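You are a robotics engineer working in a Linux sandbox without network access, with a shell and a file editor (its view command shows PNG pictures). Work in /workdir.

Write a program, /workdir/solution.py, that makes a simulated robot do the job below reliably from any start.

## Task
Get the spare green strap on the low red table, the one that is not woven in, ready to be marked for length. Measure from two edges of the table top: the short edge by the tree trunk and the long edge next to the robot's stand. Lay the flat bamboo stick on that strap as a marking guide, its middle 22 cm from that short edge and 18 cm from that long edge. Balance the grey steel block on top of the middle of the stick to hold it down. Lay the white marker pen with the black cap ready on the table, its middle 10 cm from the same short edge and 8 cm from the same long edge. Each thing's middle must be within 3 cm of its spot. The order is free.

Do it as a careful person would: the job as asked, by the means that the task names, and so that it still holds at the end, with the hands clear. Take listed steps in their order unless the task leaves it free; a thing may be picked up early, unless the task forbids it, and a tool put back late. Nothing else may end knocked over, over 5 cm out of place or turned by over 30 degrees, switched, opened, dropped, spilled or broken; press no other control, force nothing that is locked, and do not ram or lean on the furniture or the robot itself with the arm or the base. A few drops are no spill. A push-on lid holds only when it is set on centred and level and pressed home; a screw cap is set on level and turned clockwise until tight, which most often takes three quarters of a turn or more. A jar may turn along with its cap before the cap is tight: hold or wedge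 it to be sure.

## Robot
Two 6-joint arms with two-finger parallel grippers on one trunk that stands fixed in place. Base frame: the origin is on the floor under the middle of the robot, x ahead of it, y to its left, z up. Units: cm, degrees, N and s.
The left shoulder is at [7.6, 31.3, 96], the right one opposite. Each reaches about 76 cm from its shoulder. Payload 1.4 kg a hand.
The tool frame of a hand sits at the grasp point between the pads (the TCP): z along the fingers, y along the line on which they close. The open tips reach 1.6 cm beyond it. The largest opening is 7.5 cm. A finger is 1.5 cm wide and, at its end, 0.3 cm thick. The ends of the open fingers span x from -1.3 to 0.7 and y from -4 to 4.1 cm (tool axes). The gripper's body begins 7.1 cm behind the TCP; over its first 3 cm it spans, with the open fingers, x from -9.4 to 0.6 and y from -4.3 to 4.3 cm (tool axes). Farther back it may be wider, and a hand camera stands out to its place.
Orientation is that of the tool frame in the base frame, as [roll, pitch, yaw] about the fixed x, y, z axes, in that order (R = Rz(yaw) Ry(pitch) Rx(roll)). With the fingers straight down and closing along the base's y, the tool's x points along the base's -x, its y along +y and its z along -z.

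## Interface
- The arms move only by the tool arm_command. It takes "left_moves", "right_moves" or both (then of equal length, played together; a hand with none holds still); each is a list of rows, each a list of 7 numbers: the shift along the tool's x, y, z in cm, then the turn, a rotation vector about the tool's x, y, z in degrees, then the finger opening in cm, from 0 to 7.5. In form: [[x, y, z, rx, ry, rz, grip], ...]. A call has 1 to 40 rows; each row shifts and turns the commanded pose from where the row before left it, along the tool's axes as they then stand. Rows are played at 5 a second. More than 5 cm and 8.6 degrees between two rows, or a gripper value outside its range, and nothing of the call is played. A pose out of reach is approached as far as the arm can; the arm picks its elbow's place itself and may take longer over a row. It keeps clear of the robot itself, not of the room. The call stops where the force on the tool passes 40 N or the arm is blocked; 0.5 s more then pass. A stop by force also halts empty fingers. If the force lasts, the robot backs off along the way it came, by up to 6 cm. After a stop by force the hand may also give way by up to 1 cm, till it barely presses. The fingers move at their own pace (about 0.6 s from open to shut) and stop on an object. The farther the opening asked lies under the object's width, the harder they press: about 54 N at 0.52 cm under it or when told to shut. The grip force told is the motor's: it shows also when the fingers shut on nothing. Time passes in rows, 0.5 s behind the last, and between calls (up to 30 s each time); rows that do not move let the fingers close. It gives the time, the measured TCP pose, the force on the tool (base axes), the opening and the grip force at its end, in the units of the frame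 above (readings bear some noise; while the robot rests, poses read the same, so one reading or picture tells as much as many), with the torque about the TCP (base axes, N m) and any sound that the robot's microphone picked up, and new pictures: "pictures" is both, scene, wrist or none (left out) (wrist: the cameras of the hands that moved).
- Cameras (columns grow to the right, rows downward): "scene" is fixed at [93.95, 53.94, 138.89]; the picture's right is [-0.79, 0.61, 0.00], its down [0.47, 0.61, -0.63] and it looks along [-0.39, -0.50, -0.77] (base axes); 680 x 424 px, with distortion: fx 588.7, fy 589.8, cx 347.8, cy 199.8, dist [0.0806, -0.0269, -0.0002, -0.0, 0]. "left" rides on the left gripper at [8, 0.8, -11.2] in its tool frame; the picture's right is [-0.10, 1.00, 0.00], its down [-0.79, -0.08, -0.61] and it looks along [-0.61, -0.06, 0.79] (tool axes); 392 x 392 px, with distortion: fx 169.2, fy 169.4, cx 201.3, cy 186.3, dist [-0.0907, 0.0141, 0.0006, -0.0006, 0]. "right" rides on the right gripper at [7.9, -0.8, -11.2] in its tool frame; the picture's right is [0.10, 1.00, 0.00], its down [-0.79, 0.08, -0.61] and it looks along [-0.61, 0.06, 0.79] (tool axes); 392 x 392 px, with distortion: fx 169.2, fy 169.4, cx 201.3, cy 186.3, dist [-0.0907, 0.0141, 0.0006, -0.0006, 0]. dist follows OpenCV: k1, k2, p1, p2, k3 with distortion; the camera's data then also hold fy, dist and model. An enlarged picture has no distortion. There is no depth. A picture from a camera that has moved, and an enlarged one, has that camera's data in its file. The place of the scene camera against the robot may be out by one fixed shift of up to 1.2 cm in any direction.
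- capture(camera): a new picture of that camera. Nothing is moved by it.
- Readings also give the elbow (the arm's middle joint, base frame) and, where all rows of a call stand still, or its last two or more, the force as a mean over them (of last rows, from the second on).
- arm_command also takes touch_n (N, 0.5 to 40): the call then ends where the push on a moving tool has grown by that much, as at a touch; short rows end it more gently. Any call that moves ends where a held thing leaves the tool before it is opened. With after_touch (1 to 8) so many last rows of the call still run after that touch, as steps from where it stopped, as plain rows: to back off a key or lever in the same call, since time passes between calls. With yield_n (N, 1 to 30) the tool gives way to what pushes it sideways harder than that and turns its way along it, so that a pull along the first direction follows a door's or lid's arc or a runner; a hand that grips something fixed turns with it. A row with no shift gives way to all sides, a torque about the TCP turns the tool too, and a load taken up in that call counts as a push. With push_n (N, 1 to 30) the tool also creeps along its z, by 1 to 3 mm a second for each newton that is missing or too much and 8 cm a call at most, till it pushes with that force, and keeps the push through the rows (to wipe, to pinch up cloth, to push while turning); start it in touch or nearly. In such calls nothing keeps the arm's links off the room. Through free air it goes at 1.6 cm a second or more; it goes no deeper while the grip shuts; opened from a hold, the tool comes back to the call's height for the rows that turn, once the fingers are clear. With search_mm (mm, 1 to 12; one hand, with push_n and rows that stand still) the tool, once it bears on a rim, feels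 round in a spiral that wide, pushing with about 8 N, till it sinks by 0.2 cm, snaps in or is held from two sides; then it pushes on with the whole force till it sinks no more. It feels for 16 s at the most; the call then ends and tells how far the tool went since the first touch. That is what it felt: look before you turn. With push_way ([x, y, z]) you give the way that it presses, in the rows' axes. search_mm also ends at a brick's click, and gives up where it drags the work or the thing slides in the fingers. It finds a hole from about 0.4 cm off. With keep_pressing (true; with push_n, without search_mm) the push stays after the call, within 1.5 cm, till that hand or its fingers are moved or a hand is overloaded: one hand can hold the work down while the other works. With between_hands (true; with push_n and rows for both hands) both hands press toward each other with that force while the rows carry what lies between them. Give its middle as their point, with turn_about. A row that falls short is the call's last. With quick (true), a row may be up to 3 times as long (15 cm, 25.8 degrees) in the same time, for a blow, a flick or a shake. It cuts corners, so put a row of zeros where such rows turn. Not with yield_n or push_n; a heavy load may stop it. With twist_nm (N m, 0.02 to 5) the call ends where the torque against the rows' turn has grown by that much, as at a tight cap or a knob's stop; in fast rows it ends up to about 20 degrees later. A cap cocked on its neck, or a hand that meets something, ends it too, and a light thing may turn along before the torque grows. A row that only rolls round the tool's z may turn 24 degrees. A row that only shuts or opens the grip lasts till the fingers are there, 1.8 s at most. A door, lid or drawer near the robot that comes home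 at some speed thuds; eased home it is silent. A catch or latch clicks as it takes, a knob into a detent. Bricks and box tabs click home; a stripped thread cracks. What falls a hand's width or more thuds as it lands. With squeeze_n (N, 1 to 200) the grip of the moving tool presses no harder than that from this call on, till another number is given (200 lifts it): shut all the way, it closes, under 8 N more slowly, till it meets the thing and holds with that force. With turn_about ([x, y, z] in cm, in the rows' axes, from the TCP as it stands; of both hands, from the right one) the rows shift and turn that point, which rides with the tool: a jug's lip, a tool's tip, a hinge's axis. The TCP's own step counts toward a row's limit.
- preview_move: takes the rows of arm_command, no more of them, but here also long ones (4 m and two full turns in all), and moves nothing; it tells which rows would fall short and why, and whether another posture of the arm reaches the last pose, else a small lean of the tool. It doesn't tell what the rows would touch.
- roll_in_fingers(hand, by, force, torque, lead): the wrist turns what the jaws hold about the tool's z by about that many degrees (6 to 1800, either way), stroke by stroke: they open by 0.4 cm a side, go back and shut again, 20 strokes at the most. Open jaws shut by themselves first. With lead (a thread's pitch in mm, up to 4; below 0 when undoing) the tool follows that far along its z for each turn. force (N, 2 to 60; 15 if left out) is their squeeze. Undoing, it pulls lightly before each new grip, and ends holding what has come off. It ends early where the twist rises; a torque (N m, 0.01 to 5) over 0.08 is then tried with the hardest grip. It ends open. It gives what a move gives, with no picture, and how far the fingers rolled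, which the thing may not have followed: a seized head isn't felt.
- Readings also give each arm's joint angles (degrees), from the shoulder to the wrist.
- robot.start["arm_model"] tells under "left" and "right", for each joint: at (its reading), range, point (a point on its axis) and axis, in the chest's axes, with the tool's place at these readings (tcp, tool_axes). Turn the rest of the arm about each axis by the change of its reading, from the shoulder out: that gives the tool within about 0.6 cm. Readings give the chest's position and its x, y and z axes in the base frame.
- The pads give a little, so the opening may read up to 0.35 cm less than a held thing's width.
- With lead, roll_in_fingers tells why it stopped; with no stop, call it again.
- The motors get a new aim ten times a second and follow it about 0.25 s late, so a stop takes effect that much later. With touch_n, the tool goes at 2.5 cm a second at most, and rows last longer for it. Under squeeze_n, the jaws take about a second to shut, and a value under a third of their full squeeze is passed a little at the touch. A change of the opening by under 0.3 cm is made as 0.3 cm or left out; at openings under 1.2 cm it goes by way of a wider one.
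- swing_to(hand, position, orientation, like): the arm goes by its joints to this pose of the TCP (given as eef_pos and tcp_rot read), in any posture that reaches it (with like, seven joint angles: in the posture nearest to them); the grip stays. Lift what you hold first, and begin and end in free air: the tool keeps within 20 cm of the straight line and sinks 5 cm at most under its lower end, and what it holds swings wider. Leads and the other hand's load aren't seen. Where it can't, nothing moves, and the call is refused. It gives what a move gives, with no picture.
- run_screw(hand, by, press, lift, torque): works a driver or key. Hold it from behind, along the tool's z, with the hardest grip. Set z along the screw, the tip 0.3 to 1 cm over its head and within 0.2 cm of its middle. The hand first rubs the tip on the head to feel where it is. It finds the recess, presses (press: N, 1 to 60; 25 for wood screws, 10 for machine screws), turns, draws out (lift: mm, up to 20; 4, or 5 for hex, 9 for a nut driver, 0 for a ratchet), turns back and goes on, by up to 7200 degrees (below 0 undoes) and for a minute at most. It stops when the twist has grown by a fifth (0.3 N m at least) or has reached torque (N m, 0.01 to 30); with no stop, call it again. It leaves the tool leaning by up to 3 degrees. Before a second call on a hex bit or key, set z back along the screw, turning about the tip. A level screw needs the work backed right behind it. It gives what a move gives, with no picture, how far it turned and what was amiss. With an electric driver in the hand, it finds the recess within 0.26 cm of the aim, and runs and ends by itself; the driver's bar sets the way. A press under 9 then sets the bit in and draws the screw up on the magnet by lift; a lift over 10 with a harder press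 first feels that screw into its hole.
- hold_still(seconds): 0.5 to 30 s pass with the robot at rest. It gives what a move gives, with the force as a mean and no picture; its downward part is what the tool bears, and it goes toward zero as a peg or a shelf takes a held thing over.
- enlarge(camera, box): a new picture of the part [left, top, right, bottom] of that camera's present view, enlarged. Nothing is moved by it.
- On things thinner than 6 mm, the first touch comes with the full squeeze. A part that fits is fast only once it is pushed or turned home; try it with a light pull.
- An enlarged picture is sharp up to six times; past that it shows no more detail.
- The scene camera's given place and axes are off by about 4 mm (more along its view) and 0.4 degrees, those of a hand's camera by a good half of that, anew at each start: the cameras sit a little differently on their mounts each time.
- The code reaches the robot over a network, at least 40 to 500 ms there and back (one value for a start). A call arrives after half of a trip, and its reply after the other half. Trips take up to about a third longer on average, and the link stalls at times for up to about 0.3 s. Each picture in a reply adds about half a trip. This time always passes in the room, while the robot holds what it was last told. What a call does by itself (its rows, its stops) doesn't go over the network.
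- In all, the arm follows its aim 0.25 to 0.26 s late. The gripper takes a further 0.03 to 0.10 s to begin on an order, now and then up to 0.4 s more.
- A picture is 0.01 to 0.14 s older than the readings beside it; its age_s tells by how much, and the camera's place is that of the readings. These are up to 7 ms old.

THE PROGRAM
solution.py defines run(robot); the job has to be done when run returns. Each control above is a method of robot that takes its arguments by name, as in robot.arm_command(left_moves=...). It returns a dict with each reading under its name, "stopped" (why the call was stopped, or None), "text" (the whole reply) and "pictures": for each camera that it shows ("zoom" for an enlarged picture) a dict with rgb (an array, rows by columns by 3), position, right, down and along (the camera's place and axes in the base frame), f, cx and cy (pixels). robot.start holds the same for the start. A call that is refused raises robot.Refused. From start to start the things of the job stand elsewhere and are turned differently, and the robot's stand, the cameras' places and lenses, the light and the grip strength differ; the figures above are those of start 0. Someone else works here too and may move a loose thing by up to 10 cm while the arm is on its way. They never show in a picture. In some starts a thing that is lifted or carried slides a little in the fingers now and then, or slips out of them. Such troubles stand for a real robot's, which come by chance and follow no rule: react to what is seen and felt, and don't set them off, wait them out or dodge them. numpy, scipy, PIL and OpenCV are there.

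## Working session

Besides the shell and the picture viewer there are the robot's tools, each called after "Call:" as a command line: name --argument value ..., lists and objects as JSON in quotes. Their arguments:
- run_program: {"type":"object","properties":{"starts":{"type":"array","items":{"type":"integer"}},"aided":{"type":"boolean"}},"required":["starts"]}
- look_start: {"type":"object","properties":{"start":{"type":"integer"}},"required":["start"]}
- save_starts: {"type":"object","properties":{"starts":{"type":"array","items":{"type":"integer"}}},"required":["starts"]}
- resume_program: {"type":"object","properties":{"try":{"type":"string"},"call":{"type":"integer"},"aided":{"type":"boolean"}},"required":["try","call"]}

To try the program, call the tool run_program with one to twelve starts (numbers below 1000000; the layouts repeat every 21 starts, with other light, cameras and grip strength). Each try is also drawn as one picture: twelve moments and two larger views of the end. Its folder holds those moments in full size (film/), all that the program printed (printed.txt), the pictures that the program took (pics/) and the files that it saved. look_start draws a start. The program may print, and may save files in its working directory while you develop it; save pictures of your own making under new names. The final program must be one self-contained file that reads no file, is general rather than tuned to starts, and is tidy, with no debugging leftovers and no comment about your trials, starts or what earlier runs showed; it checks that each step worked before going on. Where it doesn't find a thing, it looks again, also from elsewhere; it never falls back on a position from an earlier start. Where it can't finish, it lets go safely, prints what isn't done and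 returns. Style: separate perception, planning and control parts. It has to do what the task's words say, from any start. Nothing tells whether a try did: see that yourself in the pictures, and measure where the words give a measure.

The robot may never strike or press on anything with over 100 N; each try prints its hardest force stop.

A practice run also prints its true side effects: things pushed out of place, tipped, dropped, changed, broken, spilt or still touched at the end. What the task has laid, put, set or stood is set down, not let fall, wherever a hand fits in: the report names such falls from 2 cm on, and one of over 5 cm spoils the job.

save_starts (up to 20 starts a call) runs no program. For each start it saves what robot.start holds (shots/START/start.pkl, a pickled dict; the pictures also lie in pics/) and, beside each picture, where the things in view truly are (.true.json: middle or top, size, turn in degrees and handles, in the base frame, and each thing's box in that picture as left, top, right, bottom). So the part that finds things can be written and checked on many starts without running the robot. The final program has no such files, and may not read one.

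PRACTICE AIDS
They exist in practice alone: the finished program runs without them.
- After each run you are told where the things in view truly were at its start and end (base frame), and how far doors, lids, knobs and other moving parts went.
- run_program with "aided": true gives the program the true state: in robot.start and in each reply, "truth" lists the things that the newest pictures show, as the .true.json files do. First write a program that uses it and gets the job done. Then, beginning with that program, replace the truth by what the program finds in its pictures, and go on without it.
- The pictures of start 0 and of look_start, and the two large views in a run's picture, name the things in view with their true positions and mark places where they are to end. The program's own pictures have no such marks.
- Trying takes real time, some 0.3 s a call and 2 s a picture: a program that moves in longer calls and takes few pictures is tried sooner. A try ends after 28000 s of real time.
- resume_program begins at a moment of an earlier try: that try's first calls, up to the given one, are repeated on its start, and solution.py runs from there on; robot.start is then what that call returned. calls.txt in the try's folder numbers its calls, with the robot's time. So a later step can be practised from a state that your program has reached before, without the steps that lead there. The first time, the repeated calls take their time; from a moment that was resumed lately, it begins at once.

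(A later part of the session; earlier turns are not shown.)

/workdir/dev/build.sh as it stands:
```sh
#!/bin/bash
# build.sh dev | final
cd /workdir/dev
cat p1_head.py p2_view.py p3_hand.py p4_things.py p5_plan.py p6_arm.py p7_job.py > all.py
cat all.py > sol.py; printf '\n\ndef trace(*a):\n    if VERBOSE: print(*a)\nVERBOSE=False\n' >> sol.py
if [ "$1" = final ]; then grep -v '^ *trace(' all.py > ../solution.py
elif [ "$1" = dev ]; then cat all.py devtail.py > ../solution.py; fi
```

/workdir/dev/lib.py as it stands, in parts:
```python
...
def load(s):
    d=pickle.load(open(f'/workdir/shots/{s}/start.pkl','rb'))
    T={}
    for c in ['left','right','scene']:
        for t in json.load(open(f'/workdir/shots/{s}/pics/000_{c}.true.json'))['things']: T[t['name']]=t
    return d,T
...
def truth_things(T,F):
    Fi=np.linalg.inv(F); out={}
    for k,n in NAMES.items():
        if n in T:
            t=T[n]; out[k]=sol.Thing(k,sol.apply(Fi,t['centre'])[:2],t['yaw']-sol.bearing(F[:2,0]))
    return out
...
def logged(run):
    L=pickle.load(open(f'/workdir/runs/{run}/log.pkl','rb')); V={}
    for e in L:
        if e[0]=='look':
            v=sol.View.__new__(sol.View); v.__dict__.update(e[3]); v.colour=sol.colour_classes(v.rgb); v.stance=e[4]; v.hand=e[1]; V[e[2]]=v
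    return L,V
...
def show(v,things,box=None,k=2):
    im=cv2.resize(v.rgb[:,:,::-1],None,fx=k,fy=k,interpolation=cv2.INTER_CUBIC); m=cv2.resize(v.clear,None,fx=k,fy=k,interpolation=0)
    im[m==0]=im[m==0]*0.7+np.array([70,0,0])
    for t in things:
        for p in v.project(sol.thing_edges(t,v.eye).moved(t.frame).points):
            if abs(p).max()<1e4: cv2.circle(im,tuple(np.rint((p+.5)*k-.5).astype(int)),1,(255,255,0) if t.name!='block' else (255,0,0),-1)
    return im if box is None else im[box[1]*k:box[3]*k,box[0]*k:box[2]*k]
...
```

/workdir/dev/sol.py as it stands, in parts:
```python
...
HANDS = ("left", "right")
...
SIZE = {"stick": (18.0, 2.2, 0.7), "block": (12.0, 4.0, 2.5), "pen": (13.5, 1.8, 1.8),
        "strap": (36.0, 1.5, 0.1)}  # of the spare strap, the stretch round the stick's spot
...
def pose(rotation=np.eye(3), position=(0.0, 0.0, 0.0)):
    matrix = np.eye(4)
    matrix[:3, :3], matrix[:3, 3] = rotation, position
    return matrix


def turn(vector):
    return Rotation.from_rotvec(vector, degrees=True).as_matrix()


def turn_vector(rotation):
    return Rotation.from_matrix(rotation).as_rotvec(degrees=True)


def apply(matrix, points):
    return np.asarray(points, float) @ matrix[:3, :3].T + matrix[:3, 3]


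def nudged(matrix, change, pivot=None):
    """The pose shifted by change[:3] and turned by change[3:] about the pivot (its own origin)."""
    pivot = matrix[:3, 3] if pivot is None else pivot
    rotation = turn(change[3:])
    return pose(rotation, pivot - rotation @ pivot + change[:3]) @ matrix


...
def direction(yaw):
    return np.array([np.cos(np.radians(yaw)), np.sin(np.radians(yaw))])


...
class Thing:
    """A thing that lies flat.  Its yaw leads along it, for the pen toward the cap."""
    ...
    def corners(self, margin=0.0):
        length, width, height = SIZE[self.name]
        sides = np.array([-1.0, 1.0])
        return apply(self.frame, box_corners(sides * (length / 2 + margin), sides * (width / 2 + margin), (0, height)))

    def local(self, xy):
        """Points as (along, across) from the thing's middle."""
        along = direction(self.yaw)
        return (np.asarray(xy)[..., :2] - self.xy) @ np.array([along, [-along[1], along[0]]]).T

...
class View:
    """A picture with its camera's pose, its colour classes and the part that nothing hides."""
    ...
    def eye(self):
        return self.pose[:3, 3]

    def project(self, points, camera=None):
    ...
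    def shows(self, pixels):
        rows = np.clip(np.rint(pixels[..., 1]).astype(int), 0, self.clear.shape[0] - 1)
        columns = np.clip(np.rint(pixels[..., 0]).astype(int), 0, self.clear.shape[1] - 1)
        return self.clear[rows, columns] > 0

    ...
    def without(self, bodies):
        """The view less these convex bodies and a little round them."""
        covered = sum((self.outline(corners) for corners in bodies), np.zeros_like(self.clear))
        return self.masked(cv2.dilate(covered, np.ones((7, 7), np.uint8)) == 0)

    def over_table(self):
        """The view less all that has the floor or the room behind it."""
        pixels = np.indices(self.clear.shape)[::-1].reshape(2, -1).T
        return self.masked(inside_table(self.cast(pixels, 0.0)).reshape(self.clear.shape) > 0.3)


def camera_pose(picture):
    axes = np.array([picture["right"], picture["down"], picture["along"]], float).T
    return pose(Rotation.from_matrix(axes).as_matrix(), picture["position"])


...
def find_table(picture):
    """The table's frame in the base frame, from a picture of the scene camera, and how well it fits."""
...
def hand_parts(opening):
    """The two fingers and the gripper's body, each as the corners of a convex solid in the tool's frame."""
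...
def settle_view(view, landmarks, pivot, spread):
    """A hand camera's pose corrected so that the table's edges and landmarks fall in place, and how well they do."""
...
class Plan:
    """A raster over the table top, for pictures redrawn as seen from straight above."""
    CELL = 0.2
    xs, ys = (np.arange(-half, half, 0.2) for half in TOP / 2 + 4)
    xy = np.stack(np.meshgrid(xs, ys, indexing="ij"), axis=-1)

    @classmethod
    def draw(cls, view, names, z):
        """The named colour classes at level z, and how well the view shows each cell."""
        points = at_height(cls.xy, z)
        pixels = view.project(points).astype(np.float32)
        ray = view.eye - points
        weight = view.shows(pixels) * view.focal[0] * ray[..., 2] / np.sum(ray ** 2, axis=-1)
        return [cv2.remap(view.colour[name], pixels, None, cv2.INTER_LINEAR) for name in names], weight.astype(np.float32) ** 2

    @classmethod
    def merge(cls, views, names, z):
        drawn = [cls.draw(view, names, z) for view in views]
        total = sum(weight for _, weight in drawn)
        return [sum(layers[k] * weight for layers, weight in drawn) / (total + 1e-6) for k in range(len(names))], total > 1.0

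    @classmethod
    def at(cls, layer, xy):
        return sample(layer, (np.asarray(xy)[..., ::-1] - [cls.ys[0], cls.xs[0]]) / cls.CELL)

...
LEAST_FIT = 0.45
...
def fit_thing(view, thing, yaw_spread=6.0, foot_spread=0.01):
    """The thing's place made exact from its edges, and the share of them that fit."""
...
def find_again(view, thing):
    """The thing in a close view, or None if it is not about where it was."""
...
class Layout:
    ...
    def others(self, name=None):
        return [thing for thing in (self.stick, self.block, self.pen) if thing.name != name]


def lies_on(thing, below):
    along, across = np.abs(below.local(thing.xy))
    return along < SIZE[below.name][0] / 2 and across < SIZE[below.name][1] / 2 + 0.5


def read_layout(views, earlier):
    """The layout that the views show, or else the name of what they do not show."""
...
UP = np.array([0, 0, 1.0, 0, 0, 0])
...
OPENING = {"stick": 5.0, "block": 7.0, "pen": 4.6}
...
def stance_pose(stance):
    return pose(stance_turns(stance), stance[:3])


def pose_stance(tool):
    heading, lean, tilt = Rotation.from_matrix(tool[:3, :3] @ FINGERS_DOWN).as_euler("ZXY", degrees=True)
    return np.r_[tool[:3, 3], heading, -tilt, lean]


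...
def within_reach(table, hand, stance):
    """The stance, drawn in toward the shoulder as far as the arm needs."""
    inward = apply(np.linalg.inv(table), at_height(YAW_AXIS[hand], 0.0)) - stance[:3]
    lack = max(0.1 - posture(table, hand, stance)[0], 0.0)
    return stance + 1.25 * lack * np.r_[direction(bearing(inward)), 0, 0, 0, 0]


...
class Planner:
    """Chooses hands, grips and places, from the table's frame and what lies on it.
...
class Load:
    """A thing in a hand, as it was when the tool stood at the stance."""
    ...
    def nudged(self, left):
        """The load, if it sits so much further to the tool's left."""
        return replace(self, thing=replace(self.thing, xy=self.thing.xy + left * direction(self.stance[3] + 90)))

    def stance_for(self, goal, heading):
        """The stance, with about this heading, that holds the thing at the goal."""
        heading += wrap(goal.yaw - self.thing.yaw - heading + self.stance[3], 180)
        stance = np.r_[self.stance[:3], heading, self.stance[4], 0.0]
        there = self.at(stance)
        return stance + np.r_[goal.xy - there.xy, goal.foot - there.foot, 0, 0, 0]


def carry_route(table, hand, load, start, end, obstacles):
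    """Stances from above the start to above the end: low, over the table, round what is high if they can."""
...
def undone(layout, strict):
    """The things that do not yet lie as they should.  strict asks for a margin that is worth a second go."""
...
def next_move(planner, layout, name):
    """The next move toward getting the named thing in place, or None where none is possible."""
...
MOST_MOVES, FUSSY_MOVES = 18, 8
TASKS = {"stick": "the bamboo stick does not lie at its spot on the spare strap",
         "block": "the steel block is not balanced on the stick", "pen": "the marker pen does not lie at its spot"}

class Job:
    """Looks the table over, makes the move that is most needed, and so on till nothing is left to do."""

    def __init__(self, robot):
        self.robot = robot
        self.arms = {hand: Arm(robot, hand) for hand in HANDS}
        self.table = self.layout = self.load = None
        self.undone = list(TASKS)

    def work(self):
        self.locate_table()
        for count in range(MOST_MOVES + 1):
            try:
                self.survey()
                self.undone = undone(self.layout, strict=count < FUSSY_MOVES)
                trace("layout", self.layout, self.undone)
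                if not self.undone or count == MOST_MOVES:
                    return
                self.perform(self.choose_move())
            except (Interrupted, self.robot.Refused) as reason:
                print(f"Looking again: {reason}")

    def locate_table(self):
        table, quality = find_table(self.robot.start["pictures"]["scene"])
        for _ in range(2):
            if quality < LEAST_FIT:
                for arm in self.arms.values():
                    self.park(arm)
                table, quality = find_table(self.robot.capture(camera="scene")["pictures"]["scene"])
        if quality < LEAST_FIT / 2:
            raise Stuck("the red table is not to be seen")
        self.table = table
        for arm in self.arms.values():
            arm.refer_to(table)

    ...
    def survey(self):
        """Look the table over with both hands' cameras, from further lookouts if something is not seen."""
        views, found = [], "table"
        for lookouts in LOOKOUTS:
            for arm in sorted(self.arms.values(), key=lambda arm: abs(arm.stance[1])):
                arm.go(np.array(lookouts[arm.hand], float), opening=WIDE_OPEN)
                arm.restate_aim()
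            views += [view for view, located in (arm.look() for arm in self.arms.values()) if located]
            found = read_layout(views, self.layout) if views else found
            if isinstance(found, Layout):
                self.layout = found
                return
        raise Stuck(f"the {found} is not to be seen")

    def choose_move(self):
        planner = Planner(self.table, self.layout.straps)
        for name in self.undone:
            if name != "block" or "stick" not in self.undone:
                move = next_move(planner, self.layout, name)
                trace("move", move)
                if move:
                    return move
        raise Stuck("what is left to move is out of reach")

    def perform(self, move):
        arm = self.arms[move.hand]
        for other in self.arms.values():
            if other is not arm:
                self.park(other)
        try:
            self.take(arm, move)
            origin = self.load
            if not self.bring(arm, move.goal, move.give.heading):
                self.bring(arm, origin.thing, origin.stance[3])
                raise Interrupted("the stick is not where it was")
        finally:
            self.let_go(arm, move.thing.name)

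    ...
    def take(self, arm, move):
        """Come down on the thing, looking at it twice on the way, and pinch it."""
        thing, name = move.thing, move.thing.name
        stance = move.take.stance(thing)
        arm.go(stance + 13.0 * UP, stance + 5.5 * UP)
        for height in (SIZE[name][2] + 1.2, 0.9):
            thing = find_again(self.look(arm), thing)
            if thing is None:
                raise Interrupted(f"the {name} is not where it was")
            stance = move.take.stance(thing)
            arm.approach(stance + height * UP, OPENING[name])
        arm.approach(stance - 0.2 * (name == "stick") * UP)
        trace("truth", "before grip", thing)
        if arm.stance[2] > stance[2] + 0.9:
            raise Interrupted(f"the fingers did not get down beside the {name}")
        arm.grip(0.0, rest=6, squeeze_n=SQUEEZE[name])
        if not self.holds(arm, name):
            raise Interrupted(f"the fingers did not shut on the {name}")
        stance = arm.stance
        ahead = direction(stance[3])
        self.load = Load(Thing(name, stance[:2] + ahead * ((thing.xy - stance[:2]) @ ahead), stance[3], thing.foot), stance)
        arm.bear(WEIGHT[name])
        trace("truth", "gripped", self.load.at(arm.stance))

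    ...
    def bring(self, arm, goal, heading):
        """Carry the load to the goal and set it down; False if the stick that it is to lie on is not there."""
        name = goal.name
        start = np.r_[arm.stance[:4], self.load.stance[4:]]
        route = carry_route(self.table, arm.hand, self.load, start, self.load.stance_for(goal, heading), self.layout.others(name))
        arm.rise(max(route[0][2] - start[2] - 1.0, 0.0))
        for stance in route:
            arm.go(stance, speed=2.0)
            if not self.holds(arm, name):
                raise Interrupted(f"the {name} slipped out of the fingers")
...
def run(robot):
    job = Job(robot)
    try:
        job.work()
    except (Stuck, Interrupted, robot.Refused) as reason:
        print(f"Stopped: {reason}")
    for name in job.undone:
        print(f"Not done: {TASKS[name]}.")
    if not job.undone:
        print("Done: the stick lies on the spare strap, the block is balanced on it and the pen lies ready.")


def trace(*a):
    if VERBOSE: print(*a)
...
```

```bash
cd /workdir/dev; cat > p6_arm.py <<'E'


# ------------------------------------------------------------------ control

STIFFNESS = (80.0, 74.0, 1.0, 80.0, 10.0, 10.0, 10.0)        # of the joints, N m a radian
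WIDE_OPEN = 7.5


class Interrupted(Exception):
    """A step did not go as planned; the table has to be looked at anew."""


class Stuck(Exception):
    """The job cannot go on."""


def read_pose(reply, hand):
    return pose(Rotation.from_euler("xyz", reply[hand + "_tcp_rot"], degrees=True).as_matrix(), reply[hand + "_eef_pos"])


class Arm:
    """One arm, steered in true stances over the table.

    The motors are told aim plus boost, where boost makes up for the sag under a load.
    The reading trails the aim.  error is the truth less the reading, as last seen by the hand's camera."""

    def __init__(self, robot, hand):
        self.robot, self.hand = robot, hand
        self.reply = robot.start
        self.mount = np.linalg.inv(read_pose(robot.start, hand)) @ camera_pose(robot.start["pictures"][hand])
        self.table = np.eye(4)
        self.aim = self.reading
        self.boost, self.error = np.zeros(6), np.zeros(6)
        self.weight = self.held_width = 0.0
        self.opening = WIDE_OPEN
        self.located = self.astray = False

    def refer_to(self, table):
        self.aim = pose_stance(np.linalg.inv(table) @ self.table @ stance_pose(self.aim))
        self.table = table

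    @property
    def reading(self):
        return pose_stance(np.linalg.inv(self.table) @ read_pose(self.reply, self.hand))

    @property
    def stance(self):
        return self.reading + self.error

    @property
    def lag(self):
        return self.reading - self.aim

    @property
    def width(self):
        return self.reply[self.hand + "_grip_width"]

    def needed_boost(self):
        """The change of aim that bends each joint's spring just enough to bear the weight in the hand."""
        start = self.robot.start
        model = start["arm_model"][self.hand]
        tool = read_pose(self.reply, self.hand)
        link, bends = pose(np.array(start["chest axes"]).T, start["chest position"]), []
        for axis, point, at, angle, stiffness in zip(model["axis"], model["point"], model["at"],
                                                     self.reply[self.hand + "_joint angles"], STIFFNESS):
            axis, point = link[:3, :3] @ axis, apply(link, point)
            torque = self.weight * np.cross(axis, tool[:3, 3] - point)[2] / 100
            bends.append((np.r_[0, 0, 0, axis * np.degrees(torque / stiffness)], point))
            link = nudged(link, np.r_[0, 0, 0, axis * (angle - at)], point)
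        for bend, point in reversed(bends):
            tool = nudged(tool, bend, point)
        return pose_stance(np.linalg.inv(self.table) @ tool) - self.reading

    def send(self, aims, opening=None, speed=3.0, rest=0, **options):
        """Lead the aim through these stances, starting and ending gently; speed is in cm a row."""
        boost = self.needed_boost()
        knots = np.array([self.aim + self.boost, *(within_reach(self.table, self.hand, aim + boost) for aim in aims)])
        self.aim, self.boost = knots[-1] - boost, boost
        self.opening = self.opening if opening is None else opening
        rows = [[*step, float(self.opening)] for step in tool_steps(knots, speed) + [[0.0] * 6] * rest]
        for first in range(0, len(rows), 40):
            self.reply = self.robot.arm_command(**{self.hand + "_moves": rows[first:first + 40]}, **options)
            short = any("out of reach" in key for key in self.reply)
            trace("send", self, short)
            slipped = self.width < 0.6 * self.held_width
            if slipped or self.reply["stopped"]:
                self.aim, self.boost, self.weight, self.astray = self.reading, np.zeros(6), 0.0, True
                self.held_width *= not slipped
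                raise Interrupted("the load has slipped out of the fingers" if slipped else self.reply["stopped"])
            if short:
                self.aim, self.astray = self.reading if np.linalg.norm(self.lag[:3]) > 1.6 else self.aim, True
                return

    def go(self, *stances, opening=None, speed=3.0):
        """Travel through true stances, as near as the soft joints come unaided."""
        self.send([stance - self.error for stance in stances], opening, speed)

    def restate_aim(self):
        """After a call that ended early the motors' aim is not known exactly: set it anew, in free air."""
        if self.astray:
            self.astray = False
            tool = self.table @ stance_pose(self.aim)
            self.reply = self.robot.swing_to(
                hand=self.hand, position=tool[:3, 3].tolist(), like=list(self.reply[self.hand + "_joint angles"]),
                orientation=Rotation.from_matrix(tool[:3, :3]).as_euler("xyz", degrees=True).tolist())
            trace("send", self, "RESTATED")

    def shift(self, change, opening=None, speed=1.5):
        self.send([self.aim + change], opening, speed)

    def approach(self, stance, opening=None, speed=1.5):
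        """Move the aim by what the tool lacks of the stance, which makes up for friction."""
        self.shift(stance - self.stance, opening, speed)

    def creep(self, stance, rise):
        """A small step up or down that also draws the tool sideways to the stance."""
        self.approach(np.r_[stance[:2], self.stance[2] + rise, stance[3:]])

    def feel_down(self, stance, slack):
        """Sink at the stance till the tool stops following its aim, more slowly while it is off by over slack."""
        free = self.lag[2]
        for _ in range(30):
            before = self.stance
            if self.lag[2] > free + 0.5 or before[2] < stance[2] - 1.5:
                break
            self.creep(stance, -0.3 if abs((stance - before)[:2] @ direction(stance[3] + 90)) < slack else -0.12)
            if self.stance[2] < before[2] - 0.15:
                free = max(free, self.lag[2])
        self.weight = 0.0
        self.send([self.reading], speed=1.2)

    def back_off(self, stance, height):
        """Rise just clear of what the tool has touched."""
        floor = self.stance[2]
        for _ in range(10):
            if self.stance[2] < floor + height:
                self.creep(stance, 0.35 if self.lag[2] > -0.2 and self.stance[2] < floor + 0.03 else 0.15)

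    def rise(self, height, speed=1.5):
        """Go straight up after coming down.  The aim first crosses the band in which friction holds the joints."""
        lag = self.lag
        across = self.aim + 2 * lag * min(1.0, 1.2 / (np.linalg.norm(lag[:3]) + 1e-6)) * (lag[2] > 0)
        self.send([across, across + height * UP], speed=speed)

    def pinch(self, squeeze, widths, weight):
        """Shut the fingers and take up the weight; False if they hold nothing of such a width."""
        self.send([self.aim], 0.0, rest=6, squeeze_n=squeeze)
        if widths[0] < self.width < widths[1]:
            self.held_width, self.weight = self.width, weight
        return self.held_width > 0

    def release(self, clearance):
        """Open the fingers by so much on each side."""
        self.held_width = 0.0
        self.send([self.aim], min(max(self.width, 2.0) + 2 * clearance, WIDE_OPEN), rest=4)

    def look(self, landmarks=None, things=()):
        """The hand camera's view of the table top, and whether the camera could be located in it.

        Where it could, the error is renewed.  The things are those that may hide the landmarks."""
        view = View(self.robot.capture(camera=self.hand)["pictures"][self.hand])
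        read = pose_stance(np.linalg.inv(self.table) @ view.pose @ np.linalg.inv(self.mount))
        tool = stance_pose(read + self.error)
        view.pose = tool @ self.mount
        view = view.without([apply(tool, part) for part in hand_parts(self.width)])
        spread = np.array([0.8, 0.8, 0.6, 2.0, 2.0, 2.0] if self.located else [1.3, 1.3, 1.3, 3.5, 3.5, 3.5])
        camera, quality = settle_view(view.without([thing.corners(0.2) for thing in things]), landmarks, tool[:3, 3], spread)
        if quality > LEAST_FIT:
            view.pose, self.located = camera, True
            self.error = pose_stance(camera @ np.linalg.inv(self.mount)) - read
        trace("look", self, quality, view)
        return view.over_table(), quality > LEAST_FIT


def tool_steps(knots, speed):
    """Shifts and turns, each in the tool's axes, that lead smoothly through the stances."""
    legs = np.diff(knots, axis=0)
    length = np.r_[0, np.cumsum(np.maximum(np.linalg.norm(legs[:, :3], axis=1) / speed,
                                           np.abs(legs[:, 3:]).sum(axis=1) / min(2.4 * speed, 7.5)) + 1e-6)]
    count = int(np.ceil(length[-1])) + (2 if length[-1] > 1 else 0)
    pace = np.cumsum(np.minimum(np.minimum(np.arange(1, count + 1), np.arange(count, 0, -1)), 2))
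    stances = np.array([np.interp(np.r_[0, pace] * length[-1] / pace[-1], length, part) for part in knots.T]).T
    steps = [np.linalg.inv(stance_pose(before)) @ stance_pose(after) for before, after in zip(stances, stances[1:])]
    return [[*step[:3, 3].tolist(), *turn_vector(step[:3, :3]).tolist()] for step in steps]
E
cat > p7_job.py <<'E'


# ------------------------------------------------------------------ the job

PARKED = {"left": (30.0, 35.0, 78.0), "right": (30.0, -35.0, 78.0)}         # in the base frame
LOOKOUTS = [{"left": (-15, 19, 23, 0, 10, 0), "right": (-15, -15, 23, 0, 10, 0)},
            {"left": (-12, 24, 18, -30, 10, 0), "right": (-12, -22, 18, 30, 10, 0)},
            {"left": (-19, 8, 26, 15, 0, 0), "right": (-19, -20, 26, 0, 0, 0)}]
WEIGHT = {"stick": 0.0, "block": 9.2, "pen": 0.0}
SQUEEZE = {"stick": 30.0, "block": 200.0, "pen": 30.0}
HELD_WIDTH = {"stick": (1.3, 2.6), "block": (3.4, 4.5), "pen": (1.2, 2.3)}
CARRY_SPEED = {"stick": 2.0, "block": 1.4, "pen": 2.0}
MOST_MOVES, FUSSY_MOVES = 20, 10
TASKS = {"stick": "the bamboo stick does not lie at its spot on the spare strap",
         "block": "the steel block is not balanced on the stick", "pen": "the marker pen does not lie at its spot"}


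class Job:
    """Looks the table over, makes the move that is most needed, and so on till nothing is left to do."""

    def __init__(self, robot):
        self.robot = robot
        self.arms = {hand: Arm(robot, hand) for hand in HANDS}
        self.table = self.layout = self.load = None
        self.close_views, self.failed = [], []
        self.undone = list(TASKS)

    def work(self):
        self.locate_table()
        for count in range(MOST_MOVES + 1):
            try:
                self.survey()
                self.undone = undone(self.layout, strict=count < FUSSY_MOVES)
                trace("layout", self.layout, self.undone)
                if not self.undone or count == MOST_MOVES:
                    return
                self.perform(self.choose_move())
            except (Interrupted, self.robot.Refused) as reason:
                print(f"Looking again: {reason}")
                trace("interrupted", reason)

    def locate_table(self):
        table, quality = find_table(self.robot.start["pictures"]["scene"])
        for _ in range(2):
            if quality < LEAST_FIT:
                for arm in self.arms.values():
                    self.park(arm)
                table, quality = find_table(self.robot.capture(camera="scene")["pictures"]["scene"])
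        if quality < LEAST_FIT / 2:
            raise Stuck("the red table is not to be seen")
        self.table = table
        for arm in self.arms.values():
            arm.refer_to(table)

    def park(self, arm):
        arm.go(np.r_[apply(np.linalg.inv(arm.table), PARKED[arm.hand]), 0.0, 10.0, 0.0])

    def survey(self):
        """Look the table over with both hands' cameras, from further lookouts if something is not seen."""
        views, self.close_views, found = self.close_views, [], "table"
        for lookouts in LOOKOUTS:
            for arm in sorted(self.arms.values(), key=lambda arm: abs(arm.stance[1])):
                arm.go(np.array(lookouts[arm.hand], float), opening=WIDE_OPEN)
                arm.restate_aim()
            views += [view for view, located in (arm.look() for arm in self.arms.values()) if located]
            found = read_layout(views, self.layout) if views else found
            if isinstance(found, Layout):
                self.layout = found
                return
        raise Stuck(f"the {found} is not to be seen")

    def choose_move(self):
        planner = Planner(self.table, self.layout.straps, {hand: arm.error for hand, arm in self.arms.items()}, self.failed)
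        for name in self.undone:
            if name != "block" or "stick" not in self.undone:
                move = next_move(planner, self.layout, name)
                trace("move", move)
                if move:
                    return move
        raise Stuck("what is left to move is out of reach")

    def perform(self, move):
        arm = self.arms[move.hand]
        for other in self.arms.values():
            if other is not arm:
                self.park(other)
        try:
            self.take(arm, move)
            origin = self.load
            if not self.bring(arm, move.goal, move.give.heading):
                self.bring(arm, origin.thing, origin.stance[3])
                raise Interrupted("the stick is not where it was")
        except Interrupted:
            self.failed.append(move)
            raise
        finally:
            self.let_go(arm)

    def look(self, arm):
        things = self.layout.others(self.load.thing.name) + [self.load.at(arm.stance)] if self.load else self.layout.others()
        return arm.look(self.layout.landmarks, things)

    def take(self, arm, move):
        """Come down on the thing, looking at it twice on the way, and pinch it."""
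        thing, name = move.thing, move.thing.name
        stance = move.take.stance(thing)
        arm.go(stance + 13.0 * UP, stance + 5.5 * UP)
        for height in (SIZE[name][2] + 1.2, 0.9):
            view, located = self.look(arm)
            thing = find_again(view, thing)
            if thing is None:
                self.close_views = [view] if located else []
                raise Interrupted(f"the {name} is not where it was")
            stance = move.take.stance(thing)
            arm.approach(stance + height * UP, OPENING[name])
        if name == "stick":
            arm.feel_down(stance, slack=1.0)
            trace("truth", "touched", arm.stance[2] - stance[2])
            arm.back_off(stance, 0.12)
        else:
            arm.approach(stance)
        trace("truth", "before grip", thing)
        if arm.stance[2] > stance[2] + 1.1:
            raise Interrupted(f"the fingers did not get down beside the {name}")
        if not arm.pinch(SQUEEZE[name], HELD_WIDTH[name], WEIGHT[name]):
            raise Interrupted(f"the fingers did not shut on the {name}")
        stance = arm.stance
        ahead = direction(stance[3])
        self.load = Load(Thing(name, stance[:2] + ahead * ((thing.xy - stance[:2]) @ ahead), stance[3], thing.foot), stance)
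        arm.shift(np.zeros(6), speed=1.2)
        trace("truth", "gripped", self.load.at(arm.stance))

    def bring(self, arm, goal, heading):
        """Carry the load to the goal and set it down; False if the stick that it is to lie on is not there."""
        name = goal.name
        start = np.r_[arm.stance[:4], self.load.stance[4:]]
        route = carry_route(self.table, arm.hand, self.load, start, self.load.stance_for(goal, heading), self.layout.others(name))
        arm.rise(max(route[0][2] - start[2] - 1.0, 0.0))
        for stance in route:
            arm.go(stance, speed=CARRY_SPEED[name])
        stacking = name == "block" and lies_on(goal, self.layout.stick)
        for height in (1.9, 1.0):
            view = self.look(arm)[0]
            expected = self.load.at(arm.stance)
            held, quality = fit_thing(view, expected, yaw_spread=0.3, foot_spread=0.5)
            trace("truth", "held", held, quality, expected)
            if quality > LEAST_FIT:
                self.load = self.load.nudged(np.clip(expected.local(held.xy)[1], -0.5, 0.5))
            if stacking:
                stick, quality = fit_thing(view.without([expected.corners(0.2), held.corners(0.2)]), self.layout.stick, yaw_spread=1.0)
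                trace("support", stick, quality)
                if quality > LEAST_FIT:
                    goal = replace(goal, xy=stick.xy, yaw=stick.yaw)
                elif height > 1.5:
                    return False
            stance = self.load.stance_for(goal, heading)
            arm.approach(stance + height * UP)
        arm.feel_down(stance, slack=0.15 if goal.foot > 0.05 else 0.6)
        trace("truth", "down", self.load.at(arm.stance), goal)
        self.load = None
        arm.release(1.7)
        trace("truth", "opened")
        return True

    def let_go(self, arm):
        """Set down what is still held, right where it is, open the fingers and rise."""
        load, self.load = self.load, None
        try:
            if load and arm.held_width:
                arm.feel_down(arm.stance - load.at(arm.stance).foot * UP, slack=1.0)
        finally:
            if arm.opening == 0.0:
                arm.release(0.7)
            arm.rise(2.0)
            arm.shift(9.0 * UP, speed=2.5)
            trace("truth", "risen")


def run(robot):
    job = Job(robot)
    try:
        job.work()
    except (Stuck, Interrupted, robot.Refused) as reason:
        print(f"Stopped: {reason}")
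    for name in job.undone:
        print(f"Not done: {TASKS[name]}.")
    if not job.undone:
        print("Done: the stick lies on the spare strap, the block is balanced on it and the pen lies ready.")
E
./build.sh dev; python - <<'E'
from lib import *
from sol import *
L,V=logged('009_start13')
surv=[k for k in V if V[k].stance[2]>20]
lay=None
for a,b in zip(surv[::2],surv[1::2]):
    lay=read_layout([V[a].over_table(),V[b].over_table()],lay); print(a,lay.stick,lay.block.xy,lay.pen.xy)
E
grep -A1 layout /workdir/runs/009_start13/out.txt | grep TRUE
```

```text
1 Thing(name='stick', xy=array([-14.07,  28.69]), yaw=np.float64(2.071320497819606), foot=0.0) [-9.96 13.11] [  0.84 -22.88]
      TRUE s(-14.0,28.9 y182 f-0.05 t0) b(-9.8,13.4 y92 f0.05 t0) p(1.4,-23.2 y92 f-0.00 t0) strap(-30.6,2.2 18.4,18.9)
      TRUE s(-14.0,28.9 y182 f-0.05 t0) b(-4.8,-0.4 y15 f-0.05 t0) p(1.4,-23.2 y92 f-0.00 t0) strap(-30.6,2.1 18.4,19.0)
      TRUE s(-14.0,28.9 y182 f-0.05 t0) b(-4.8,-0.4 y15 f-0.05 t0) p(1.4,-23.2 y92 f-0.00 t0) strap(-30.6,2.1 18.4,19.0)
      TRUE s(-14.0,28.9 y182 f-0.05 t0) b(-4.8,-0.4 y15 f-0.05 t0) p(1.4,-23.2 y92 f-0.00 t0) strap(-30.6,2.1 18.4,19.0)
      TRUE s(-14.0,28.9 y182 f-0.05 t0) b(-4.8,-0.4 y15 f-0.05 t0) p(1.4,-23.2 y92 f-0.00 t0) strap(-30.6,2.1 18.4,19.0)
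      TRUE s(-14.0,28.9 y182 f-0.05 t0) b(-4.8,-0.4 y15 f-0.05 t0) p(1.4,-23.2 y92 f-0.00 t0) strap(-30.6,2.1 18.4,19.0)
      TRUE s(-14.0,28.9 y182 f-0.05 t0) b(-4.8,-0.4 y15 f-0.05 t0) p(1.4,-23.2 y92 f-0.00 t0) strap(-30.6,2.1 18.4,19.0)
      TRUE s(-11.3,28.2 y178 f-0.05 t0) b(-4.8,-0.4 y15 f-0.05 t0) p(1.4,-23.2 y92 f-0.00 t0) strap(-30.5,2.1 18.4,19.0)
      TRUE s(-4.9,9.8 y-158 f0.05 t2) b(-4.8,-0.4 y15 f-0.05 t0) p(1.4,-23.2 y92 f-0.00 t0) strap(-29.3,-0.7 18.1,20.0)
      TRUE s(-4.8,9.9 y-158 f0.05 t2) b(-4.7,10.3 y22 f0.75 t3) p(1.4,-23.2 y92 f-0.00 t0) strap(-29.2,-0.7 18.2,20.1)
      TRUE s(-4.8,9.9 y-158 f0.05 t2) b(-4.7,10.3 y22 f0.75 t3) p(-13.3,19.9 y-120 f-0.00 t18) strap(-29.2,-0.7 18.2,20.1)
      TRUE s(-4.9,10.5 y-156 f-0.05 t0) b(-0.2,-0.1 y29 f0.05 t0) p(-13.3,19.9 y-120 f-0.00 t18) strap(-28.3,-2.0 18.1,20.8)
      TRUE s(-3.8,8.8 y-151 f0.15 t1) b(-0.2,-0.1 y29 f0.05 t0) p(-13.3,19.9 y-120 f-0.00 t18) strap(-28.4,-1.9 18.3,20.6)
      TRUE s(-3.9,8.8 y-151 f0.05 t5) b(-4.1,9.2 y28 f0.75 t6) p(-13.3,19.9 y-120 f-0.00 t18) strap(-28.4,-1.9 18.2,20.5)Traceback (most recent call last):
  File "<stdin>", line 7, in <module>
AttributeError: 'str' object has no attribute 'stick'
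```

```bash
cd /workdir/dev; python - <<'E'
from lib import *
from sol import *
L,V=logged('009_start13')
print([(k,V[k].hand[0],round(V[k].stance[2])) for k in V])
surv=[k for k in V if V[k].stance[2]>20]
sol.VERBOSE=True
lay=None
for a,b in list(zip(surv[::2],surv[1::2]))[:4]:
    print(a,b)
    lay=read_layout([V[a].over_table(),V[b].over_table()],None); print(a,lay if isinstance(lay,str) else (lay.stick,lay.block.xy,lay.pen.xy))
cv2.imwrite('/tmp/a.png',np.hstack([show(V[surv[2]].over_table(),[]),show(V[surv[3]].over_table(),[])]))
E
grep -n -E "layout|look#(7|8|9|10) |match" /workdir/runs/009_start13/out.txt | head -20
```

```text
[(1, 'l', 25), (2, 'r', 24), (3, 'r', 9), (4, 'r', 6), (5, 'r', 4), (6, 'r', 4), (7, 'l', 23), (8, 'r', 23), (9, 'l', 18), (10, 'r', 19), (11, 'r', 7), (12, 'l', 23), (13, 'r', 23), (14, 'r', 8), (15, 'l', 23), (16, 'r', 23), (17, 'r', 8), (18, 'l', 23), (19, 'r', 23), (20, 'l', 19), (21, 'r', 19), (22, 'r', 8), (23, 'l', 23), (24, 'r', 23), (25, 'r', 8), (26, 'l', 23), (27, 'r', 22), (28, 'r', 8), (29, 'r', 3), (30, 'l', 23), (31, 'r', 22), (32, 'l', 8), (33, 'l', 3), (34, 'l', 5), (35, 'l', 4), (36, 'l', 22), (37, 'r', 23), (38, 'r', 8), (39, 'r', 6), (40, 'r', 5), (41, 'r', 5), (42, 'l', 23), (43, 'r', 22), (44, 'r', 9), (45, 'r', 5), (46, 'r', 5), (47, 'r', 3), (48, 'l', 23), (49, 'r', 23), (50, 'r', 9), (51, 'r', 7), (52, 'r', 5), (53, 'r', 5), (54, 'l', 23), (55, 'r', 23), (56, 'r', 8), (57, 'r', 4), (58, 'r', 4), (59, 'r', 4), (60, 'l', 23), (61, 'r', 22), (62, 'r', 9), (63, 'r', 6), (64, 'r', 5), (65, 'r', 5), (66, 'l', 23), (67, 'r', 23)]
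1 2
match Thing(name='block', xy=array([-10. ,  12.9]), yaw=np.float64(90.0), foot=0.0) 0.9237343072891235
match Thing(name='stick', xy=array([-14.4,  28.5]), yaw=np.float64(0.0), foot=0.0) 0.4332166612148285
match Thing(name='pen', xy=array([  0.4, -23.1]), yaw=np.float64(95.0), foot=0.0) 0.8462094068527222
strap 0.6806270617401801 21.0 -0.05000000000002451
1 (Thing(name='stick', xy=array([-14.07,  28.69]), yaw=np.float64(2.071320497819606), foot=0.0), array([-9.96, 13.11]), array([  0.84, -22.88]))
7 8
match Thing(name='block', xy=array([-5.2, -0.7]), yaw=np.float64(15.0), foot=0.0) 0.9771347641944885
match Thing(name='stick', xy=array([-14.4,  28.5]), yaw=np.float64(0.0), foot=0.0) 0.3711722493171692
match Thing(name='pen', xy=array([  0.4, -23.1]), yaw=np.float64(95.0), foot=0.0) 0.8627223372459412
7 stick
12 13
match Thing(name='block', xy=array([-5.2, -0.3]), yaw=np.float64(15.0), foot=0.0) 0.9774230718612671
match Thing(name='stick', xy=array([-14.4,  28.5]), yaw=np.float64(0.0), foot=0.0) 0.543999195098877
match Thing(name='pen', xy=array([  0.4, -23.1]), yaw=np.float64(95.0), foot=0.0) 0.8499122858047485
strap 0.6581114821590255 21.0 0.049999999999975134
12 (Thing(name='stick', xy=array([-14.02,  28.74]), yaw=np.float64(1.9486557510992197), foot=0.0), array([-5.3 , -0.27]), array([  0.95, -23.31]))
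15 16
match Thing(name='block', xy=array([-5.2, -0.7]), yaw=np.float64(15.0), foot=0.0) 0.9772630333900452
match Thing(name='stick', xy=array([-14.4,  28.5]), yaw=np.float64(0.0), foot=0.0) 0.39988958835601807
match Thing(name='pen', xy=array([  0.8, -23.5]), yaw=np.float64(95.0), foot=0.0) 0.8563272953033447
15 stick
5:match block(-10.00,12.90 y90.0 f0.00) 0.92
6:match stick(-21.60,28.50 y0.0 f0.00) 0.48
7:match pen(0.40,-23.10 y95.0 f0.00) 0.85
9:[5s] layout stick(-21.60,28.46 y1.5 f0.00) block(-9.96,13.11 y91.9 f0.00) pen(0.84,-22.88 y91.6 f-0.00) strap(-3.98,9.45 y21.0 f0.00) ['stick', 'block', 'pen']
56:  look#7 l q0.89 err [ 0.21  0.56  2.38  0.99  1.5  -1.13]
57:  look#8 r q0.89 err [ 0.23  1.27  0.57  0.56 -3.62 -2.2 ]
58:match block(-5.20,-0.70 y15.0 f0.00) 0.98
59:match stick(-21.60,28.50 y0.0 f0.00) 0.42
60:match pen(0.40,-23.10 y95.0 f0.00) 0.86
63:  look#9 l q0.86 err [ 0.54  0.93  2.45  0.92  1.85 -0.56]
64:  look#10 r q0.86 err [ 0.67  1.57  1.47  0.36 -4.84  2.55]
65:match block(-5.20,-0.70 y15.0 f0.00) 0.95
66:match stick(-19.20,28.90 y0.0 f0.00) 0.56
67:match pen(0.80,-23.50 y95.0 f0.00) 0.83
69:[72s] layout stick(-19.31,28.82 y1.8 f0.00) block(-5.43,-0.58 y15.2 f0.00) pen(1.18,-23.28 y90.9 f-0.00) strap(-4.02,9.55 y21.5 f0.00) ['stick', 'block', 'pen']
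87:match block(-5.20,-0.30 y15.0 f0.00) 0.98
88:match stick(-21.60,28.50 y0.0 f0.00) 0.62
89:match pen(0.40,-23.10 y95.0 f0.00) 0.85
91:[100s] layout stick(-21.60,28.50 y1.7 f0.00) block(-5.30,-0.27 y15.0 f0.00) pen(0.95,-23.31 y91.7 f-0.00) strap(-4.02,9.55 y21.0 f0.00) ['stick', 'block', 'pen']
109:match block(-5.20,-0.70 y15.0 f0.00) 0.98
```

```bash
cd /workdir/dev; python - <<'E'
from lib import *
from sol import *
L,V=logged('009_start13')
v=V[7].over_table()
y=cv2.cvtColor((v.colour['yellow']*255).astype(np.uint8),cv2.COLOR_GRAY2BGR)
cv2.imwrite('/tmp/a.png',np.hstack([show(v,[]),cv2.resize(y,None,fx=2,fy=2)]))
for x in np.arange(-22,-5,2.):
    p=np.rint(v.project(np.array([x,28.7+(x+14)*0.035,0.7]))).astype(int); print(x,p,v.rgb[p[1],p[0]],v.colour['yellow'][p[1],p[0]],v.colour['red'][p[1],p[0]])
E
```

```text
-22.0 [259  31] [255 255 176] 0.718736 0.0
-20.0 [258  47] [255 255 192] 0.4185562 0.0
-18.0 [257  61] [255 255 194] 0.38436553 0.0
-16.0 [256  75] [255 255 195] 0.35220855 0.0
-14.0 [255  87] [254 255 199] 0.2678117 0.0
-12.0 [255  98] [255 255 205] 0.20667516 0.0
-10.0 [254 109] [255 255 206] 0.19479863 0.0
-8.0 [253 118] [255 255 203] 0.22293779 0.0
-6.0 [252 127] [255 255 205] 0.22199713 0.0
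```

View /tmp/a.png

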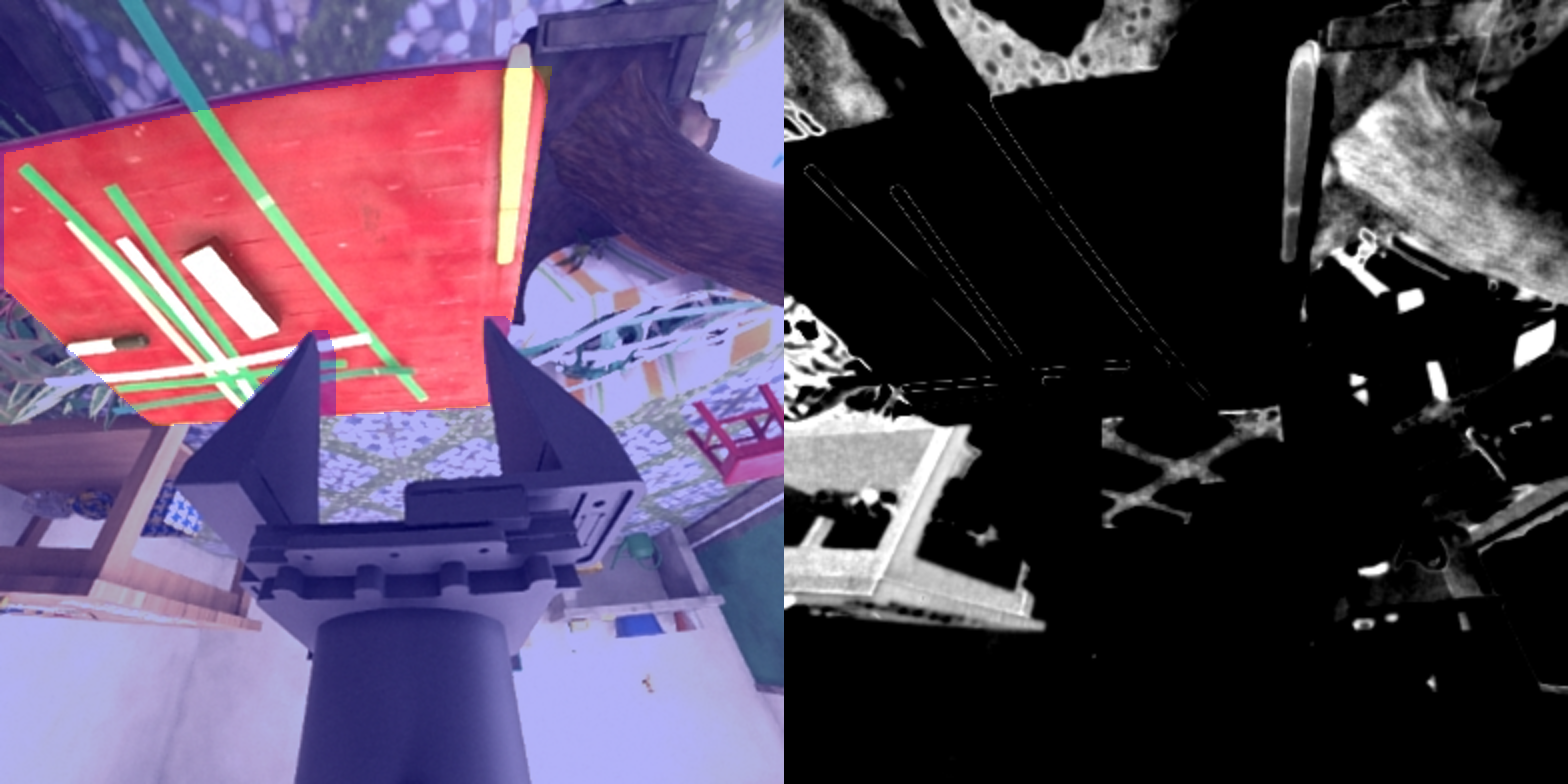

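```bash
cd /workdir/dev; cat t_det.py; cat > t_col.py <<'E'
from lib import *
from sol import *
import sys
out={}
for s in range(int(sys.argv[1]),int(sys.argv[2])):
    d,T=load(s); tt=T['red table top']; F=pose(turn([0,0,tt['yaw']-90]),tt['top']); th=truth_things(T,F); Fi=np.linalg.inv(F)
    for h in HANDS:
        v=View(d['pictures'][h]); v.pose=Fi@v.pose; tool=Fi@read(d,h)
        v=v.without([apply(tool,p) for p in hand_parts(7.5)])
        cam,q=settle_view(v.without([t.corners(.2) for t in th.values()]),None,tool[:3,3],np.array([1.3,1.3,1.3,3.5,3.5,3.5]))
        if q<0.6: continue
        v.pose=cam
        out[s,h]=dict(rgb=v.rgb,focal=v.focal,centre=v.centre,lens=v.lens,pose=v.pose,clear=v.clear,th={k:vars(t) for k,t in th.items()},q=q)
pickle.dump(out,open(f'/tmp/reg_{sys.argv[1]}.pkl','wb'))
E
(python t_col.py 0 20 & python t_col.py 20 40; wait); python - <<'E'
from lib import *
from sol import *
R={**pickle.load(open('/tmp/reg_0.pkl','rb')),**pickle.load(open('/tmp/reg_20.pkl','rb'))}
pickle.dump(R,open('reg.pkl','wb'))
for (s,h),e in R.items():
    v=View.__new__(View); v.__dict__.update(e); o=[]
    for k,rng in (('stick',(-6,6)),('block',(-4,4)),('pen',(-4,0))):
        if k not in e['th']: o.append(' '*20); continue
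        t=Thing(**e['th'][k]); P=apply(t.frame,[[x,0,t.top] for x in np.linspace(*rng,9)]); p=v.project(P); ok=v.shows(p)&((P-v.eye)@v.pose[:3,2]>1)
        if ok.sum()<3 or np.linalg.norm(v.eye[:2]-t.xy)>40: o.append(' '*20); continue
        p=np.rint(p[ok]).astype(int); c=np.median(v.rgb[p[:,1],p[:,0]],axis=0).astype(int)
        o.append(f"{k[0]}{c[0]:4d}{c[1]:4d}{c[2]:4d} {(min(c[:2])-c[2])/(c[0]+c[1]+20):6.3f}")
    print(s,h[0],' | '.join(o))
E
```

```text
from lib import *; import sys,time,copy
def err(t,tr):
    l=tr.local(t.xy); return f'{l[0]:5.2f} {l[1]:5.2f} {sol.wrap(t.yaw-tr.yaw,180):5.1f}'
for run in sys.argv[1:]:
    L=pickle.load(open(f'/workdir/runs/{run}/log.pkl','rb')); st=L[0][3]; T={t['name']:t for t in st['truth']}
    tt=T['red table top']; F=sol.pose(sol.turn([0,0,tt['yaw']-90]),tt['top']); things=truth_things(T,F)
    none=sol.Edges(*[np.zeros((0,3))]*3); views=[]; ims=[]; marks=none
    print(run)
    for tag,h,B,r in L[1:]:
        if h not in r['pictures']: continue
        if tag!='s' and marks is none:
            marks=sol.strap_edges(views,things.values())
            for n in things:
                t0=time.time(); t,sc=sol.match_thing(views,n)
                print(' survey',n,f'{sc:.2f}',err(t,things[n]),*[f'| {q:.2f} '+err(f,things[n]) for f,q in [sol.fit_thing(v,t) for v in views]],round(time.time()-t0,1))
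        v,tool=handview(r,h,F)
        q=sol.settle_view(v,marks,tool[:3,3],np.array([1,1,1,3.5,3.5,3.5]))
        if tag=='s': views.append(v)
        if tag in things:
            t,sc=sol.match_thing([v],tag); f,q=sol.fit_thing(v,t)
            print('  ',tag,h,f'{sc:.2f}',err(t,things[tag]),f'| {q:.2f}',err(f,things[tag]))
0 l                      |                      |                     
0 r                      | b 255 255 255  0.000 | p 254 254 248  0.011
1 l s 255 253 169  0.159 |                      |                     
1 r                      |                      | p 237 223 205  0.037
2 l s 217 187 122  0.153 | b 231 225 217  0.017 |                     
2 r s 249 219 158  0.125 | b 255 255 255  0.000 | p 241 201 202 -0.002
3 l                      | b 180 169 161  0.022 |                     
3 r s 227 205 159  0.102 | b 207 210 209 -0.005 | p 181 158 137  0.058
4 l                      |                      |                     
4 r s 229 198 141  0.128 | b 255 255 255  0.000 | p 194 160 156  0.011
5 l                      |                      |                     
5 r                      | b 253 255 255 -0.004 | p 245 226 212  0.029
6 l s 227 199 122  0.173 | b 242 227 208  0.039 |                     
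6 r s 233 204 133  0.155 | b 241 243 241  0.000 | p 253 245 228  0.033
7 l s 218 192 122  0.163 | b 211 205 192  0.030 |                     
7 r s 248 236 191  0.089 | b 240 251 254 -0.027 | p 229 232 225  0.008
8 l                      | b 231 218 213  0.011 |                     
8 r                      | b 223 218 215  0.007 | p 211 168 156  0.030
9 l s 239 206 135  0.153 | b 210 195 180  0.035 |                     
9 r s 236 208 158  0.108 | b 246 241 248 -0.014 | p 254 241 235  0.012
10 l                      |                      |                     
10 r                      | b 233 235 229  0.008 | p 208 190 190  0.000
11 l s 215 195 134  0.142 | b 106 106 104  0.009 |                     
11 r                      | b 199 200 197  0.005 | p 203 198 194  0.010
12 l                      |                      |                     
12 r s 255 238 176  0.121 | b 236 237 241 -0.010 | p 255 251 249  0.004
13 l s 255 255 176  0.149 | b 255 255 255  0.000 |                     
13 r s 229 199 139  0.134 | b 255 255 255  0.000 | p 255 221 223 -0.004
14 l s 226 205 131  0.164 | b 170 164 160  0.011 |                     
14 r                      | b 255 252 242  0.019 | p 239 207 192  0.032
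15 l                      |                      |                     
15 r                      | b 250 254 253 -0.006 | p 255 246 246  0.000
16 l s 242 217 152  0.136 | b 151 146 144  0.006 |                     
16 r                      | b 209 202 209 -0.016 | p 238 221 207  0.029
17 l                      |                      |                     
17 r                      | b 255 255 255  0.000 | p 253 246 238  0.015
18 l s 231 185 110  0.172 | b 255 232 215  0.034 |                     
18 r                      | b 254 255 255 -0.002 | p 247 236 232  0.008
19 l s 248 219 151  0.140 | b 236 218 209  0.019 |                     
19 r                      | b 202 202 207 -0.012 | p 232 226 224  0.004
20 l                      |                      |                     
20 r                      | b 210 204 199  0.012 | p 230 199 192  0.016
21 l s 222 196 122  0.169 | b 251 244 236  0.016 |                     
21 r                      | b 177 187 191 -0.036 | p 244 222 207  0.031
22 l                      |                      |                     
22 r                      | b 200 202 202 -0.005 | p 202 193 183  0.024
23 l s 234 195 123  0.160 | b 255 245 231  0.027 |                     
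23 r s 235 212 160  0.111 | b 252 255 255 -0.006 | p 243 237 231  0.012
24 l                      |                      |                     
24 r s 247 210 160  0.105 | b 251 234 225  0.018 | p 255 237 223  0.027
25 l                      |                      |                     
25 r s 255 241 179  0.120 | b 255 253 255 -0.004 | p 255 235 226  0.018
26 l s 254 236 178  0.114 | b 255 255 255  0.000 |                     
26 r                      | b 235 233 231  0.004 | p 249 205 203  0.004
27 l                      |                      |                     
27 r                      | b 255 255 255  0.000 | p 255 252 238  0.027
28 l s 198 169 113  0.145 | b 174 163 155  0.022 |                     
28 r s 205 180 129  0.126 | b 194 197 211 -0.041 | p 227 216 211  0.011
29 l s 255 215 140  0.153 | b 245 213 196  0.036 |                     
29 r                      | b 255 255 255  0.000 | p 255 247 250 -0.006
30 l s 255 234 181  0.104 | b 254 254 254  0.000 |                     
30 r s 241 229 195  0.069 | b 238 238 236  0.004 | p 237 230 227  0.006
31 l s 229 215 157  0.125 | b 235 241 243 -0.016 |                     
31 r s 255 241 189  0.101 | b 237 227 217  0.021 | p 253 243 235  0.016
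32 l s 200 181 123  0.145 | b  94  93  91  0.010 |                     
32 r                      | b 255 255 254  0.002 | p 248 241 237  0.008
33 l s 245 218 145  0.151 | b 254 254 255 -0.002 |                     
33 r s 239 211 147  0.136 | b 219 219 224 -0.011 | p 255 246 240  0.012
34 l s 242 205 133  0.154 | b 168 154 145  0.026 |                     
34 r s 235 211 163  0.103 | b 245 243 239  0.008 | p 241 230 220  0.020
35 l                      |                      |                     
35 r                      |                      | p 199 187 192 -0.012
36 l s 228 201 133  0.151 | b 222 213 203  0.022 |                     
36 r                      | b 155 167 184 -0.085 | p 250 244 247 -0.006
37 l                      |                      |                     
37 r                      | b 253 250 248  0.004 | p 255 254 247  0.013
38 l s 241 202 131  0.153 | b 219 200 186  0.032 |                     
38 r                      | b 136 135 136 -0.003 | p 255 254 249  0.009
39 l s 242 216 146  0.146 | b 158 155 153  0.006 |                     
39 r                      | b 228 245 254 -0.053 | p 240 248 246 -0.012
```

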